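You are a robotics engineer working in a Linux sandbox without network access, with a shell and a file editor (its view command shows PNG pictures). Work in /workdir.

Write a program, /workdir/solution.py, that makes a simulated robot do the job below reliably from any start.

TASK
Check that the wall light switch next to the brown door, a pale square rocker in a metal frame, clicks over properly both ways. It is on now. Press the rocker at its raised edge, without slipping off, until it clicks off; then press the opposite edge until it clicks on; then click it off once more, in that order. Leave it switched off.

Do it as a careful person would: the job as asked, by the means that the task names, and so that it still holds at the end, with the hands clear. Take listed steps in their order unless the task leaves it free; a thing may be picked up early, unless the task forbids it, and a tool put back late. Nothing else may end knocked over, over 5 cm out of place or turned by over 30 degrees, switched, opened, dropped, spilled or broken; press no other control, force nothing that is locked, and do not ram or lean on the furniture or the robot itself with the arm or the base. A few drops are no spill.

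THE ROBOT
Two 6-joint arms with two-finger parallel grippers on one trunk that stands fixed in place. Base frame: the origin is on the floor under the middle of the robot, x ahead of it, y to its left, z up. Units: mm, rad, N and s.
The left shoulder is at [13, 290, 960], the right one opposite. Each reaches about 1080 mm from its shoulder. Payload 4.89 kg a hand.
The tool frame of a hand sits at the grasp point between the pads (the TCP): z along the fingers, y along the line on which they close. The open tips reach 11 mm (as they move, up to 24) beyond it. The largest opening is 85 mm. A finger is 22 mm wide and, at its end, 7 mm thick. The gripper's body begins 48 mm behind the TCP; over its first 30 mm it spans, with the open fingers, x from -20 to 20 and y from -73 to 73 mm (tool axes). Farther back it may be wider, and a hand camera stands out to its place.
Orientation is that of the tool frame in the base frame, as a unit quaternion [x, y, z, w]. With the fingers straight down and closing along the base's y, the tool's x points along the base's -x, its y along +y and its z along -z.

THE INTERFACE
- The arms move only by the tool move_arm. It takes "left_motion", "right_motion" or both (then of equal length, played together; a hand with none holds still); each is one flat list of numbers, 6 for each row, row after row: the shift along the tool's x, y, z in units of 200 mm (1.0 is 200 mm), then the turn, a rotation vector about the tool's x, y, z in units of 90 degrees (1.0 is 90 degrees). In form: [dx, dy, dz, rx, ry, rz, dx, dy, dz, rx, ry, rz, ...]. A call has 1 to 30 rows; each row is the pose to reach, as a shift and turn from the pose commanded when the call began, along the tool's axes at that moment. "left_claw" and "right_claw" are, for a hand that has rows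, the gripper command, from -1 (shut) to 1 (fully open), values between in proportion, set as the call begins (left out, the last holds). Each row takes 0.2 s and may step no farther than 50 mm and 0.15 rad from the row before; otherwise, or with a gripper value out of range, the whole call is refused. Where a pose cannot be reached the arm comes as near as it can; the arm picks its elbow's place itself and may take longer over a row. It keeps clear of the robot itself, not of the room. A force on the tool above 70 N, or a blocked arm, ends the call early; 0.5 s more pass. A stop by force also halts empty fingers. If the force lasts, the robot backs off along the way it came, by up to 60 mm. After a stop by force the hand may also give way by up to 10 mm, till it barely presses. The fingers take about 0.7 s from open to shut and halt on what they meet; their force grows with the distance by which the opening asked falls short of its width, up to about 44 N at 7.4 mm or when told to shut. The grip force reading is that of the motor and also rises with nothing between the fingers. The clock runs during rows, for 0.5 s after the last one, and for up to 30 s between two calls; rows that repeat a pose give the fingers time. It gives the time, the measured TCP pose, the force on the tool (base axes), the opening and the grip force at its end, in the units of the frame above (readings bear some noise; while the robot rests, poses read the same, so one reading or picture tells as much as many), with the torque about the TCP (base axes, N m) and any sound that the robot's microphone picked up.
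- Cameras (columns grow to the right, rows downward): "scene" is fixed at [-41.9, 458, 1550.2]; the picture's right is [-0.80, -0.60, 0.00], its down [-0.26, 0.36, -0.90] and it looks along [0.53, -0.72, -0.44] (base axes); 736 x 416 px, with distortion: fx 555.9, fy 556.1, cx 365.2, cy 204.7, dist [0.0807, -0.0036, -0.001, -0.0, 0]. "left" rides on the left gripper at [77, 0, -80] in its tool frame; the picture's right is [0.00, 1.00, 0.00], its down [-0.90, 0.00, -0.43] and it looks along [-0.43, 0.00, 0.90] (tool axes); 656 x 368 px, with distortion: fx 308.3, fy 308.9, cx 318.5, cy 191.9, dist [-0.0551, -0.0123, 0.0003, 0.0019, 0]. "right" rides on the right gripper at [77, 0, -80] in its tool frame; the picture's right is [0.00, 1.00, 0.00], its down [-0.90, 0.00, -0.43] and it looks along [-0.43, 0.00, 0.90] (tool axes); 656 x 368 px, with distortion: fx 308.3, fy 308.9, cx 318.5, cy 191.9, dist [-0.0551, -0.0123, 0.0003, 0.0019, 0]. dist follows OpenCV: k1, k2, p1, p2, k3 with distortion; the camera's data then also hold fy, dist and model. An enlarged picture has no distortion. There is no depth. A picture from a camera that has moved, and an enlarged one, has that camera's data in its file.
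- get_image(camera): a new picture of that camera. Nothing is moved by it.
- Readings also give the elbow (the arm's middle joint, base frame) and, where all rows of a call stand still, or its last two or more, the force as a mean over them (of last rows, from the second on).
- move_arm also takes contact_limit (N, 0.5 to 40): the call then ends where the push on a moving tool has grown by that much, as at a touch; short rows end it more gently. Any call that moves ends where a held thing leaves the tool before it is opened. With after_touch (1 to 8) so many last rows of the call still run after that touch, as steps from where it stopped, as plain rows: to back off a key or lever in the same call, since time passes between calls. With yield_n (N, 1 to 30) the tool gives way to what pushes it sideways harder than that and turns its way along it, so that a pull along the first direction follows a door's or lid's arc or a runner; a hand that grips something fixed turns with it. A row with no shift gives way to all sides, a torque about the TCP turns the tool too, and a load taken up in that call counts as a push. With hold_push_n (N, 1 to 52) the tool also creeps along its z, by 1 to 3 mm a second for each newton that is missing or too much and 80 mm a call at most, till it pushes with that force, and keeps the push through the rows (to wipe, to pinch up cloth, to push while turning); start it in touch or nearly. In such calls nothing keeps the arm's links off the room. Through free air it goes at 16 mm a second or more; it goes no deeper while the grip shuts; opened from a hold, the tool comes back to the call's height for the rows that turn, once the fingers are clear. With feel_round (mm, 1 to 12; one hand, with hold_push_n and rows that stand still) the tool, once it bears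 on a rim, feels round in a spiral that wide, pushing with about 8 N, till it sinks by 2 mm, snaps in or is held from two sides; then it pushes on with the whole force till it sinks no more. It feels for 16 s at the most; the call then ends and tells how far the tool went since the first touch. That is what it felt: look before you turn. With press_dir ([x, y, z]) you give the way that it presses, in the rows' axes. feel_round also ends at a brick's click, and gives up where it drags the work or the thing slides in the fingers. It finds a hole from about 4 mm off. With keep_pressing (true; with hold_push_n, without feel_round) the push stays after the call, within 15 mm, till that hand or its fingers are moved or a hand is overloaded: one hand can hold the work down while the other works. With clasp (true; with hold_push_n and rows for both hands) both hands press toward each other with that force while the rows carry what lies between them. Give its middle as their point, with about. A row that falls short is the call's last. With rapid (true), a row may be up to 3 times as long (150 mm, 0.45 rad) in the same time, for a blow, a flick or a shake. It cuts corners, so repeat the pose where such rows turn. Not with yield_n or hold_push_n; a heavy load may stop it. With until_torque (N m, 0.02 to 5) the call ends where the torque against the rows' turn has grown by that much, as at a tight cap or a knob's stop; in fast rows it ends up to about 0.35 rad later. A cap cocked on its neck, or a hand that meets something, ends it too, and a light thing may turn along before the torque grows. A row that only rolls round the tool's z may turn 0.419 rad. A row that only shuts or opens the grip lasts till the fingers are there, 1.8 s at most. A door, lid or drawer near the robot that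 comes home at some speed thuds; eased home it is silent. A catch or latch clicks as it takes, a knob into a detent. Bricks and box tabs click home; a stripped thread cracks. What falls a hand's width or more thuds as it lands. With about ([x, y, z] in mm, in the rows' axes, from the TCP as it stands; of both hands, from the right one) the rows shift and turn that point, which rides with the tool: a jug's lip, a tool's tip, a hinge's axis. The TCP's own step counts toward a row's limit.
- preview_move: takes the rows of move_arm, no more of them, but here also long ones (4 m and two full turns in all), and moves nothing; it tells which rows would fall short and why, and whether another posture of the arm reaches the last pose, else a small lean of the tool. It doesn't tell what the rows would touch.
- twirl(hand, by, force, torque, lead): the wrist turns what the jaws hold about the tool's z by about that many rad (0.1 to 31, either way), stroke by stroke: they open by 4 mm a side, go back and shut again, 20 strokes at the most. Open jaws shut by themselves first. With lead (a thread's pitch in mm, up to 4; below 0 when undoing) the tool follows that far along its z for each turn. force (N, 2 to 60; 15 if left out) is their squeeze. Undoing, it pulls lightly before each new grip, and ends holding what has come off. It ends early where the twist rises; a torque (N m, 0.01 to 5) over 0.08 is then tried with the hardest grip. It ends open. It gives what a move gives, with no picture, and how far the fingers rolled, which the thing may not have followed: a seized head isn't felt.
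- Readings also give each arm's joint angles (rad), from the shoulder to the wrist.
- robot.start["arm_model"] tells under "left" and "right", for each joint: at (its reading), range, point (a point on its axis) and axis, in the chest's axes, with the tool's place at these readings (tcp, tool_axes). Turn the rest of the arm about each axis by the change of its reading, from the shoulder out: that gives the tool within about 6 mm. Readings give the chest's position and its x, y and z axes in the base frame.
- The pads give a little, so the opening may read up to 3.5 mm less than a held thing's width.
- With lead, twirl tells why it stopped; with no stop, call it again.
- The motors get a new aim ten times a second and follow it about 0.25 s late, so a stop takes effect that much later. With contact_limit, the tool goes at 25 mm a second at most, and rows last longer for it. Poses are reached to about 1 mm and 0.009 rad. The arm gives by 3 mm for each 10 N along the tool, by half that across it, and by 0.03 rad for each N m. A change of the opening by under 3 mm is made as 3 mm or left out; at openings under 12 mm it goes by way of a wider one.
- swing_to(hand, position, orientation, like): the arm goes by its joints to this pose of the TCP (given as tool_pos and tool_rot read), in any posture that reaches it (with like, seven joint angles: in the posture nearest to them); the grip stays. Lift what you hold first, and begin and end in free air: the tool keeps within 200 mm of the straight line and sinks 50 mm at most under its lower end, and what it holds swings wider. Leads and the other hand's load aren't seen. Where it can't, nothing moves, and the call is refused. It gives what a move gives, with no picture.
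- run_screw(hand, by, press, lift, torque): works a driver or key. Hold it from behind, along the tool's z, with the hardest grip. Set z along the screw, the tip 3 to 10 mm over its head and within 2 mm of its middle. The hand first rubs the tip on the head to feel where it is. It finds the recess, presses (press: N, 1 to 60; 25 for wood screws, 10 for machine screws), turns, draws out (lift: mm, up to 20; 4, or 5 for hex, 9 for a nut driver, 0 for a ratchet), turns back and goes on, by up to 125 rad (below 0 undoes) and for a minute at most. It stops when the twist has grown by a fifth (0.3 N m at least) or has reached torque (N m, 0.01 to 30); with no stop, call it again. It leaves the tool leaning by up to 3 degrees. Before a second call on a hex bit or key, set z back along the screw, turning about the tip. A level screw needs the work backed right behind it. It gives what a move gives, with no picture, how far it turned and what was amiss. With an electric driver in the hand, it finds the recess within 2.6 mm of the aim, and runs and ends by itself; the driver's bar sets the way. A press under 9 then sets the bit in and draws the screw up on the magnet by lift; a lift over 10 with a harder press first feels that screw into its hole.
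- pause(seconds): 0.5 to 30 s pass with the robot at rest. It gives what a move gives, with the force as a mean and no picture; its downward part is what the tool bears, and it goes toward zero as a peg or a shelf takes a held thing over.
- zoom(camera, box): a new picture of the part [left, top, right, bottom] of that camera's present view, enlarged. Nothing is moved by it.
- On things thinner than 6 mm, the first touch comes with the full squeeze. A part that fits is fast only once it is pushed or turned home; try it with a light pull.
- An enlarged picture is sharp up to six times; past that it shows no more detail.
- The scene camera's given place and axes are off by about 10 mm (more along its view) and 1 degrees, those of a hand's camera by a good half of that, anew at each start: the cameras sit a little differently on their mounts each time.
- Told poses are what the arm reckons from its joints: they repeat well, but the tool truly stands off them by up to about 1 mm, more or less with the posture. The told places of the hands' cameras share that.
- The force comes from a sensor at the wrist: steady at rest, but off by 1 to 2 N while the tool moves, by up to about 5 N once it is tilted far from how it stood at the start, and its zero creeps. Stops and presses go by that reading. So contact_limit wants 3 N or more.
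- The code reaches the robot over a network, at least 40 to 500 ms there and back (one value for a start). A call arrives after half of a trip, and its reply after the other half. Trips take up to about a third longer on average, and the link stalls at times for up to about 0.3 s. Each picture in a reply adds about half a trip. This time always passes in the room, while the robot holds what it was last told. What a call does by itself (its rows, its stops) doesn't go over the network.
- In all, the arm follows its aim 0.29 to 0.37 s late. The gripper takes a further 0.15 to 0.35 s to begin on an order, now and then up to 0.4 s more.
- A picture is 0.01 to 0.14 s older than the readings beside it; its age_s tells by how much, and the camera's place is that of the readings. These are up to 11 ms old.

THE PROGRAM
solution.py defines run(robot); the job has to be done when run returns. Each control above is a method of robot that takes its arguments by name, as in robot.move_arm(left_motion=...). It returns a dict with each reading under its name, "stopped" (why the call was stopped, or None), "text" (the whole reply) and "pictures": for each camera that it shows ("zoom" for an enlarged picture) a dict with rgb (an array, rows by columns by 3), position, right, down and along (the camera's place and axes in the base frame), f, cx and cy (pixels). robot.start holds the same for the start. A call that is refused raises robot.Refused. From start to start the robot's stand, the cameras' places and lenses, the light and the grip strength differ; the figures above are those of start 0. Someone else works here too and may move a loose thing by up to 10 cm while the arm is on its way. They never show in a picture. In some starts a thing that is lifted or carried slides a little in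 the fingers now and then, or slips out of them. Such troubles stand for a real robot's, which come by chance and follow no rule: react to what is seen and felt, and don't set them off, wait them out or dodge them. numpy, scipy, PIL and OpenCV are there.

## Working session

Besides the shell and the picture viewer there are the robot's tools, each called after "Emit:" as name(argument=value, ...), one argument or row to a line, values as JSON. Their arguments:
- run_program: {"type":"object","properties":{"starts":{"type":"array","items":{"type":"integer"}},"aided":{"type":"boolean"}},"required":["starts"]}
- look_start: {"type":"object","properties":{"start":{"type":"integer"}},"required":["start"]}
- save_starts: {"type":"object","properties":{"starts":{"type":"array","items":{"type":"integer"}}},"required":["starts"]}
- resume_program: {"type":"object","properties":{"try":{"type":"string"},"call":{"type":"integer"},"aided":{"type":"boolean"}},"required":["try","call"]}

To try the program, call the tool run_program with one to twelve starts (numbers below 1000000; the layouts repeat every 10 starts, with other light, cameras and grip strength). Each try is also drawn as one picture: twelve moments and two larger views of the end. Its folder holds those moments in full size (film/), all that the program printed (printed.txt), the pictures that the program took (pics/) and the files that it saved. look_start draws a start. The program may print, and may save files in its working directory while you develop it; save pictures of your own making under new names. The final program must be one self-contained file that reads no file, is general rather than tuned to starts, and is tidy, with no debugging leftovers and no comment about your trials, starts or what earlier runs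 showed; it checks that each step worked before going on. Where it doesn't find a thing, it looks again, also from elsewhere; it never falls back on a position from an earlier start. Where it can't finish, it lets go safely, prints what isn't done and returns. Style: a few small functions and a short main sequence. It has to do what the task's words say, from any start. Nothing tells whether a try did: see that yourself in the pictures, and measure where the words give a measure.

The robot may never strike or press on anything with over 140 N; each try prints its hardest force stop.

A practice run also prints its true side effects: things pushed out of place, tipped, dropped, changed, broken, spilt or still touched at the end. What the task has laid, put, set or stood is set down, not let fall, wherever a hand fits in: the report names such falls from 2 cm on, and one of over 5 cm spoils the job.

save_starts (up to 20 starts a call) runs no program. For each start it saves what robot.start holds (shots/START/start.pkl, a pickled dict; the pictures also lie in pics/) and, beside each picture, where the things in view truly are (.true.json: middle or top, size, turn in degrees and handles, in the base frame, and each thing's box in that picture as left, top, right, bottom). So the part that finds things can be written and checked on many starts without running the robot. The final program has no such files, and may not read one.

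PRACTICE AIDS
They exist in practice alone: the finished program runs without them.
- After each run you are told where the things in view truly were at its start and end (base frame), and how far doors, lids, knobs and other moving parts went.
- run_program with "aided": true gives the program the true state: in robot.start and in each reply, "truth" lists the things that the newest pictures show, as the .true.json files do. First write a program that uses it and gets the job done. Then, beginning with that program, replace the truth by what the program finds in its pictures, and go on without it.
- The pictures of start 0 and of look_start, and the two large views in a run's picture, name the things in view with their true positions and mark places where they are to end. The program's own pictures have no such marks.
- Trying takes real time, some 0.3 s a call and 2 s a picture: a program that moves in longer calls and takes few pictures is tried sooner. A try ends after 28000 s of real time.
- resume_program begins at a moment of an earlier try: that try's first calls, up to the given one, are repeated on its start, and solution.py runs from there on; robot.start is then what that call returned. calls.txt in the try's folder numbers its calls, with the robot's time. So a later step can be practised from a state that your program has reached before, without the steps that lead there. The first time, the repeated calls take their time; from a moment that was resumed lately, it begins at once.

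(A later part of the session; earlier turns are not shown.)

View /tmp/a.png

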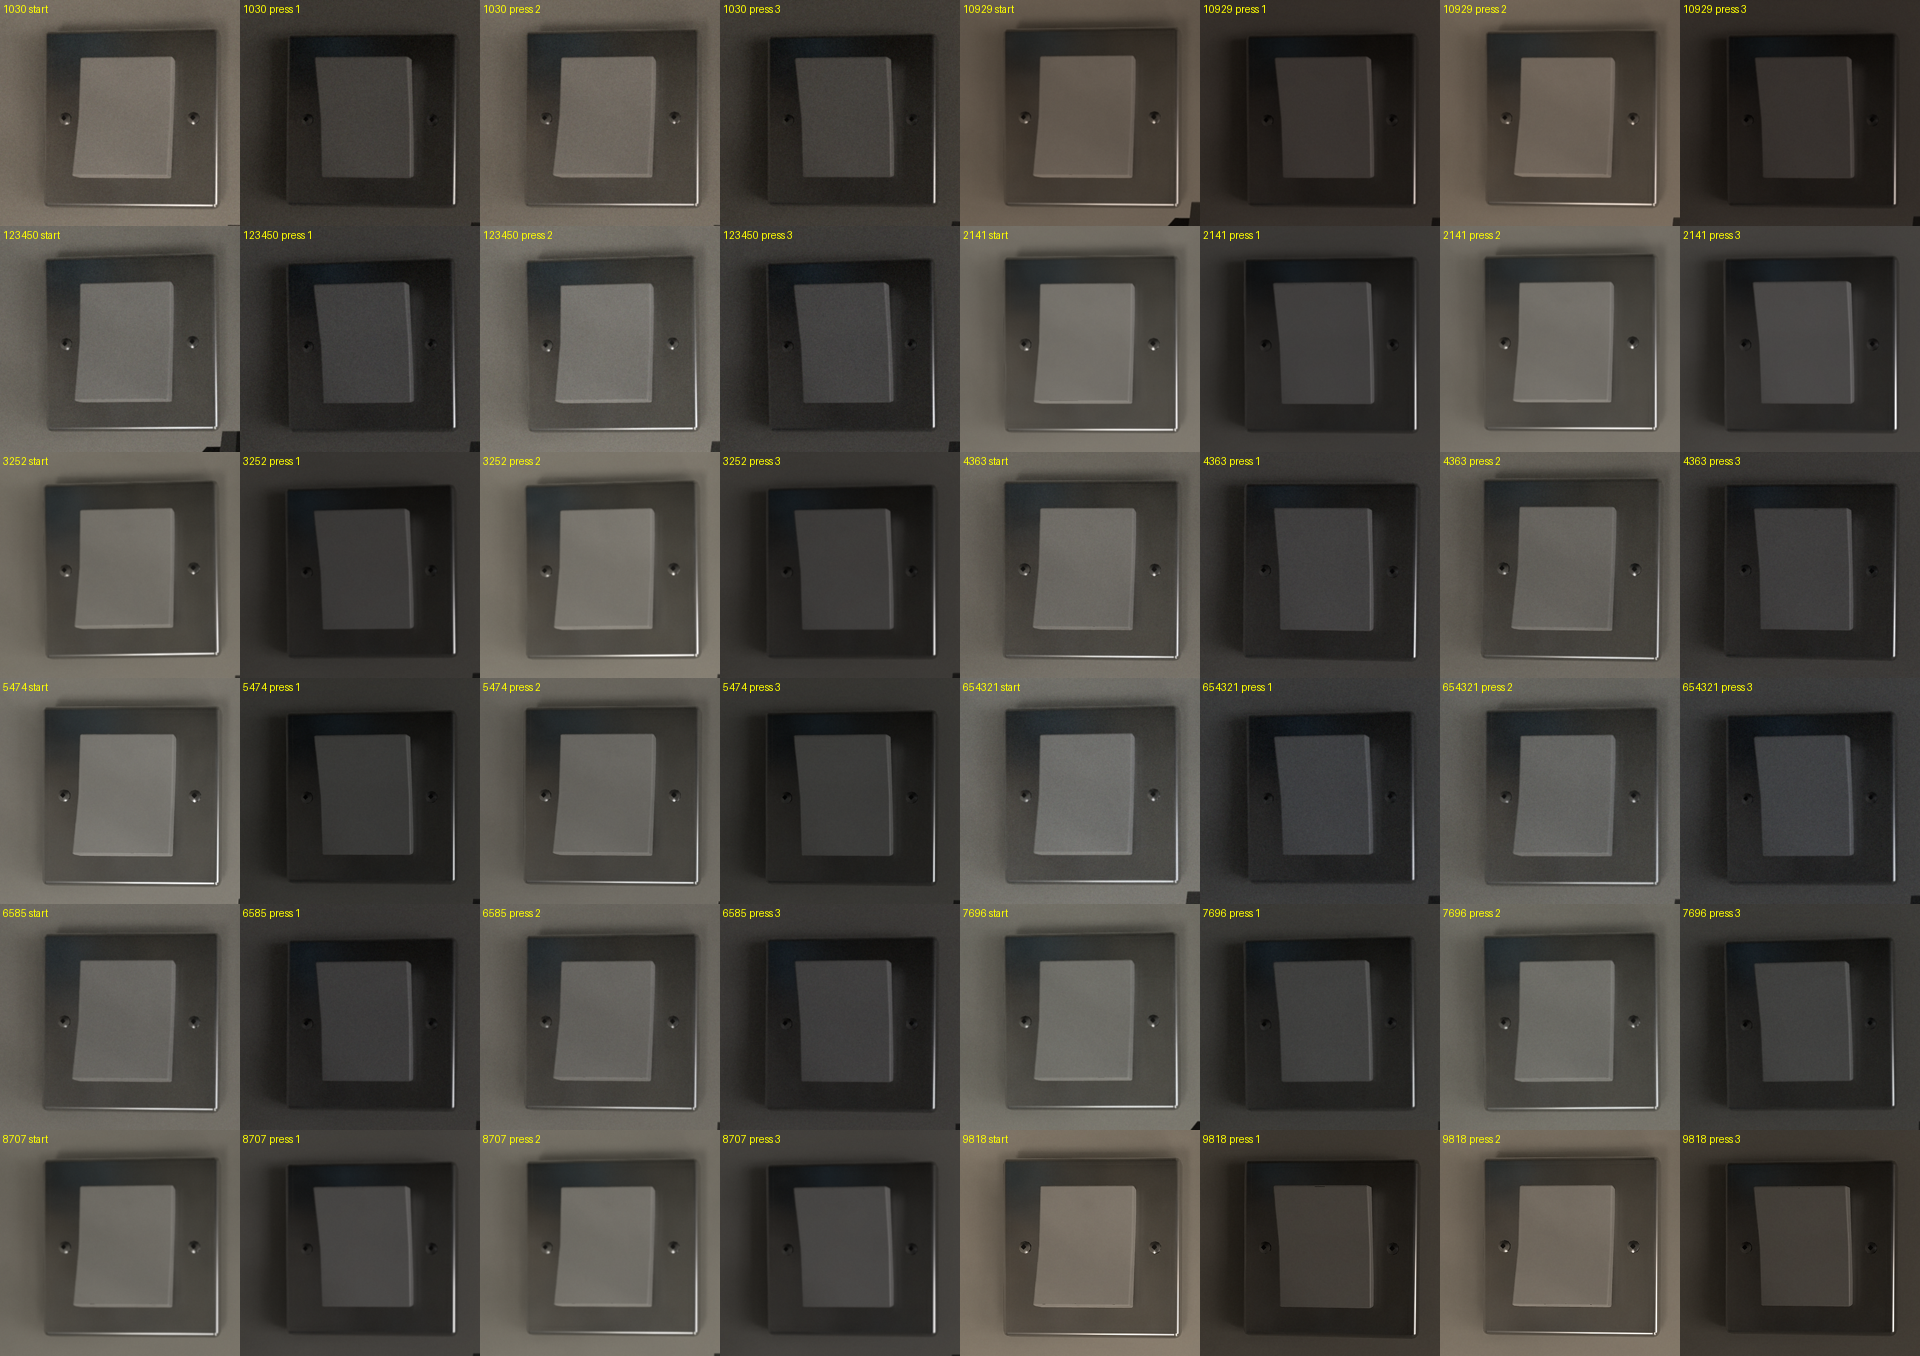

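Emit:
run_program(
  starts=[200010,311121,422232,533343,644454,755565,866676,977787,88898,99909,40404,70707],
)

```text
start 200010: the program ran to its end; ended at 58 s after 43 calls; force stops 0; side effects: none; picture: runs/010_start200010/film.png
truly, at the start (base frame, mm): light switch rocker middle [485.0, 0.0, 1143.0], turned to 7.0 degrees (shut -7.0, open 7.0)
truly, at the end (base frame, mm): light switch rocker middle [485.0, 0.0, 1143.0], turned to -7.0 degrees (shut -7.0, open 7.0)
truly, parts that move: light switch rocker turns from -7 (shut) to 7 (open) degrees: 7 at the start, -7 to 7 on the way, -7 at the end
Switched off at the upper edge: a click heard, the room is 0.55 times as bright.
Switched on at the lower edge: a click heard, the room is 1.85 times as bright.
Switched off at the upper edge: a click heard, the room is 0.51 times as bright.

start 311121: the program ran to its end; ended at 64 s after 43 calls; force stops 0; side effects: none; picture: runs/010_start311121/film.png
truly, at the start (base frame, mm): light switch rocker middle [535.0, 0.0, 1143.0], turned to 7.0 degrees (shut -7.0, open 7.0)
truly, at the end (base frame, mm): light switch rocker middle [535.0, 0.0, 1143.0], turned to -7.0 degrees (shut -7.0, open 7.0)
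truly, parts that move: light switch rocker turns from -7 (shut) to 7 (open) degrees: 7 at the start, -7 to 7 on the way, -7 at the end
Switched off at the upper edge: a click heard, the room is 0.54 times as bright.
Switched on at the lower edge: a click heard, the room is 1.86 times as bright.
Switched off at the upper edge: a click heard, the room is 0.57 times as bright.

start 422232: the program ran to its end; ended at 67 s after 43 calls; force stops 0; side effects: none; picture: runs/010_start422232/film.png
truly, at the start (base frame, mm): light switch rocker middle [535.0, 50.0, 1143.0], turned to 7.0 degrees (shut -7.0, open 7.0)
truly, at the end (base frame, mm): light switch rocker middle [535.0, 50.0, 1143.0], turned to -7.0 degrees (shut -7.0, open 7.0); door middle [572.0, -600.0, 999.0], turned to 0.0 degrees (shut 0.0, open 100.0)
truly, parts that move: light switch rocker turns from -7 (shut) to 7 (open) degrees: 7 at the start, -7 to 7 on the way, -7 at the end; door turns from 0 (shut) to 100 (open) degrees: 0 at the start, 0 to 0 on the way, 0 at the end
Switched off at the upper edge: a click heard, the room is 0.47 times as bright.
Switched on at the lower edge: a click heard, the room is 1.94 times as bright.
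Switched off at the upper edge: a click heard, the room is 0.52 times as bright.

start 533343: the program ran to its end; ended at 67 s after 43 calls; force stops 0; side effects: none; picture: runs/010_start533343/film.png
truly, at the start (base frame, mm): light switch rocker middle [485.0, 0.0, 1143.0], turned to 7.0 degrees (shut -7.0, open 7.0)
truly, at the end (base frame, mm): light switch rocker middle [485.0, 0.0, 1143.0], turned to -7.0 degrees (shut -7.0, open 7.0)
truly, parts that move: light switch rocker turns from -7 (shut) to 7 (open) degrees: 7 at the start, -7 to 7 on the way, -7 at the end
Switched off at the upper edge: a click heard, the room is 0.61 times as bright.
Switched on at the lower edge: a click heard, the room is 1.66 times as bright.
Switched off at the upper edge: a click heard, the room is 0.56 times as bright.

start 644454: the program ran to its end; ended at 67 s after 43 calls; force stops 0; side effects: none; picture: runs/010_start644454/film.png
truly, at the start (base frame, mm): light switch rocker middle [535.0, 0.0, 1143.0], turned to 7.0 degrees (shut -7.0, open 7.0)
truly, at the end (base frame, mm): light switch rocker middle [535.0, 0.0, 1143.0], turned to -7.0 degrees (shut -7.0, open 7.0)
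truly, parts that move: light switch rocker turns from -7 (shut) to 7 (open) degrees: 7 at the start, -7 to 7 on the way, -7 at the end
Switched off at the upper edge: a click heard, the room is 0.53 times as bright.
Switched on at the lower edge: a click heard, the room is 1.77 times as bright.
Switched off at the upper edge: a click heard, the room is 0.59 times as bright.

start 755565: the program ran to its end; ended at 60 s after 43 calls; force stops 0; side effects: none; picture: runs/010_start755565/film.png
truly, at the start (base frame, mm): light switch rocker middle [535.0, 50.0, 1143.0], turned to 7.0 degrees (shut -7.0, open 7.0)
truly, at the end (base frame, mm): light switch rocker middle [535.0, 50.0, 1143.0], turned to -7.0 degrees (shut -7.0, open 7.0); door middle [572.0, -600.0, 999.0], turned to 0.0 degrees (shut 0.0, open 100.0)
truly, parts that move: light switch rocker turns from -7 (shut) to 7 (open) degrees: 7 at the start, -7 to 7 on the way, -7 at the end; door turns from 0 (shut) to 100 (open) degrees: 0 at the start, 0 to 0 on the way, 0 at the end
Switched off at the upper edge: a click heard, the room is 0.53 times as bright.
Switched on at the lower edge: a click heard, the room is 1.82 times as bright.
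Switched off at the upper edge: a click heard, the room is 0.51 times as bright.

start 866676: the program ran to its end; ended at 65 s after 43 calls; force stops 0; side effects: none; picture: runs/010_start866676/film.png
truly, at the start (base frame, mm): light switch rocker middle [485.0, 0.0, 1143.0], turned to 7.0 degrees (shut -7.0, open 7.0)
truly, at the end (base frame, mm): light switch rocker middle [485.0, 0.0, 1143.0], turned to -7.0 degrees (shut -7.0, open 7.0)
truly, parts that move: light switch rocker turns from -7 (shut) to 7 (open) degrees: 7 at the start, -7 to 7 on the way, -7 at the end
Switched off at the upper edge: a click heard, the room is 0.56 times as bright.
Switched on at the lower edge: a click heard, the room is 1.87 times as bright.
Switched off at the upper edge: a click heard, the room is 0.52 times as bright.

start 977787: the program ran to its end; ended at 65 s after 43 calls; force stops 0; side effects: none; picture: runs/010_start977787/film.png
truly, at the start (base frame, mm): light switch rocker middle [535.0, 0.0, 1143.0], turned to 7.0 degrees (shut -7.0, open 7.0)
truly, at the end (base frame, mm): light switch rocker middle [535.0, 0.0, 1143.0], turned to -7.0 degrees (shut -7.0, open 7.0)
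truly, parts that move: light switch rocker turns from -7 (shut) to 7 (open) degrees: 7 at the start, -7 to 7 on the way, -7 at the end
Switched off at the upper edge: a click heard, the room is 0.55 times as bright.
Switched on at the lower edge: a click heard, the room is 1.78 times as bright.
Switched off at the upper edge: a click heard, the room is 0.53 times as bright.

start 88898: the program ran to its end; ended at 85 s after 43 calls; force stops 0; side effects: none; picture: runs/010_start88898/film.png
truly, at the start (base frame, mm): light switch rocker middle [534.0, 50.0, 1143.0], turned to 7.0 degrees (shut -7.0, open 7.0)
truly, at the end (base frame, mm): light switch rocker middle [534.0, 50.0, 1143.0], turned to -7.0 degrees (shut -7.0, open 7.0); door middle [572.0, -600.0, 999.0], turned to 0.0 degrees (shut 0.0, open 100.0)
truly, parts that move: light switch rocker turns from -7 (shut) to 7 (open) degrees: 7 at the start, -7 to 7 on the way, -7 at the end; door turns from 0 (shut) to 100 (open) degrees: 0 at the start, 0 to 0 on the way, 0 at the end
Switched off at the upper edge: a click heard, the room is 0.55 times as bright.
Switched on at the lower edge: a click heard, the room is 1.79 times as bright.
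Switched off at the upper edge: a click heard, the room is 0.55 times as bright.

start 99909: the program ran to its end; ended at 68 s after 43 calls; force stops 0; side effects: none; picture: runs/010_start99909/film.png
truly, at the start (base frame, mm): light switch rocker middle [485.0, 0.0, 1143.0], turned to 7.0 degrees (shut -7.0, open 7.0)
truly, at the end (base frame, mm): light switch rocker middle [485.0, 0.0, 1143.0], turned to -7.0 degrees (shut -7.0, open 7.0)
truly, parts that move: light switch rocker turns from -7 (shut) to 7 (open) degrees: 7 at the start, -7 to 7 on the way, -7 at the end
Switched off at the upper edge: a click heard, the room is 0.56 times as bright.
Switched on at the lower edge: a click heard, the room is 1.71 times as bright.
Switched off at the upper edge: a click heard, the room is 0.59 times as bright.

start 40404: the program ran to its end; ended at 63 s after 43 calls; force stops 0; side effects: none; picture: runs/010_start40404/film.png
truly, at the start (base frame, mm): light switch rocker middle [535.0, 0.0, 1143.0], turned to 7.0 degrees (shut -7.0, open 7.0)
truly, at the end (base frame, mm): light switch rocker middle [535.0, 0.0, 1143.0], turned to -7.0 degrees (shut -7.0, open 7.0)
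truly, parts that move: light switch rocker turns from -7 (shut) to 7 (open) degrees: 7 at the start, -7 to 7 on the way, -7 at the end
Switched off at the upper edge: a click heard, the room is 0.53 times as bright.
Switched on at the lower edge: a click heard, the room is 1.89 times as bright.
Switched off at the upper edge: a click heard, the room is 0.51 times as bright.

start 70707: the program ran to its end; ended at 61 s after 43 calls; force stops 0; side effects: none; picture: runs/010_start70707/film.png
truly, at the start (base frame, mm): light switch rocker middle [535.0, 0.0, 1143.0], turned to 7.0 degrees (shut -7.0, open 7.0)
truly, at the end (base frame, mm): light switch rocker middle [535.0, 0.0, 1143.0], turned to -7.0 degrees (shut -7.0, open 7.0)
truly, parts that move: light switch rocker turns from -7 (shut) to 7 (open) degrees: 7 at the start, -7 to 7 on the way, -7 at the end
Switched off at the upper edge: a click heard, the room is 0.51 times as bright.
Switched on at the lower edge: a click heard, the room is 1.92 times as bright.
Switched off at the upper edge: a click heard, the room is 0.51 times as bright.
```

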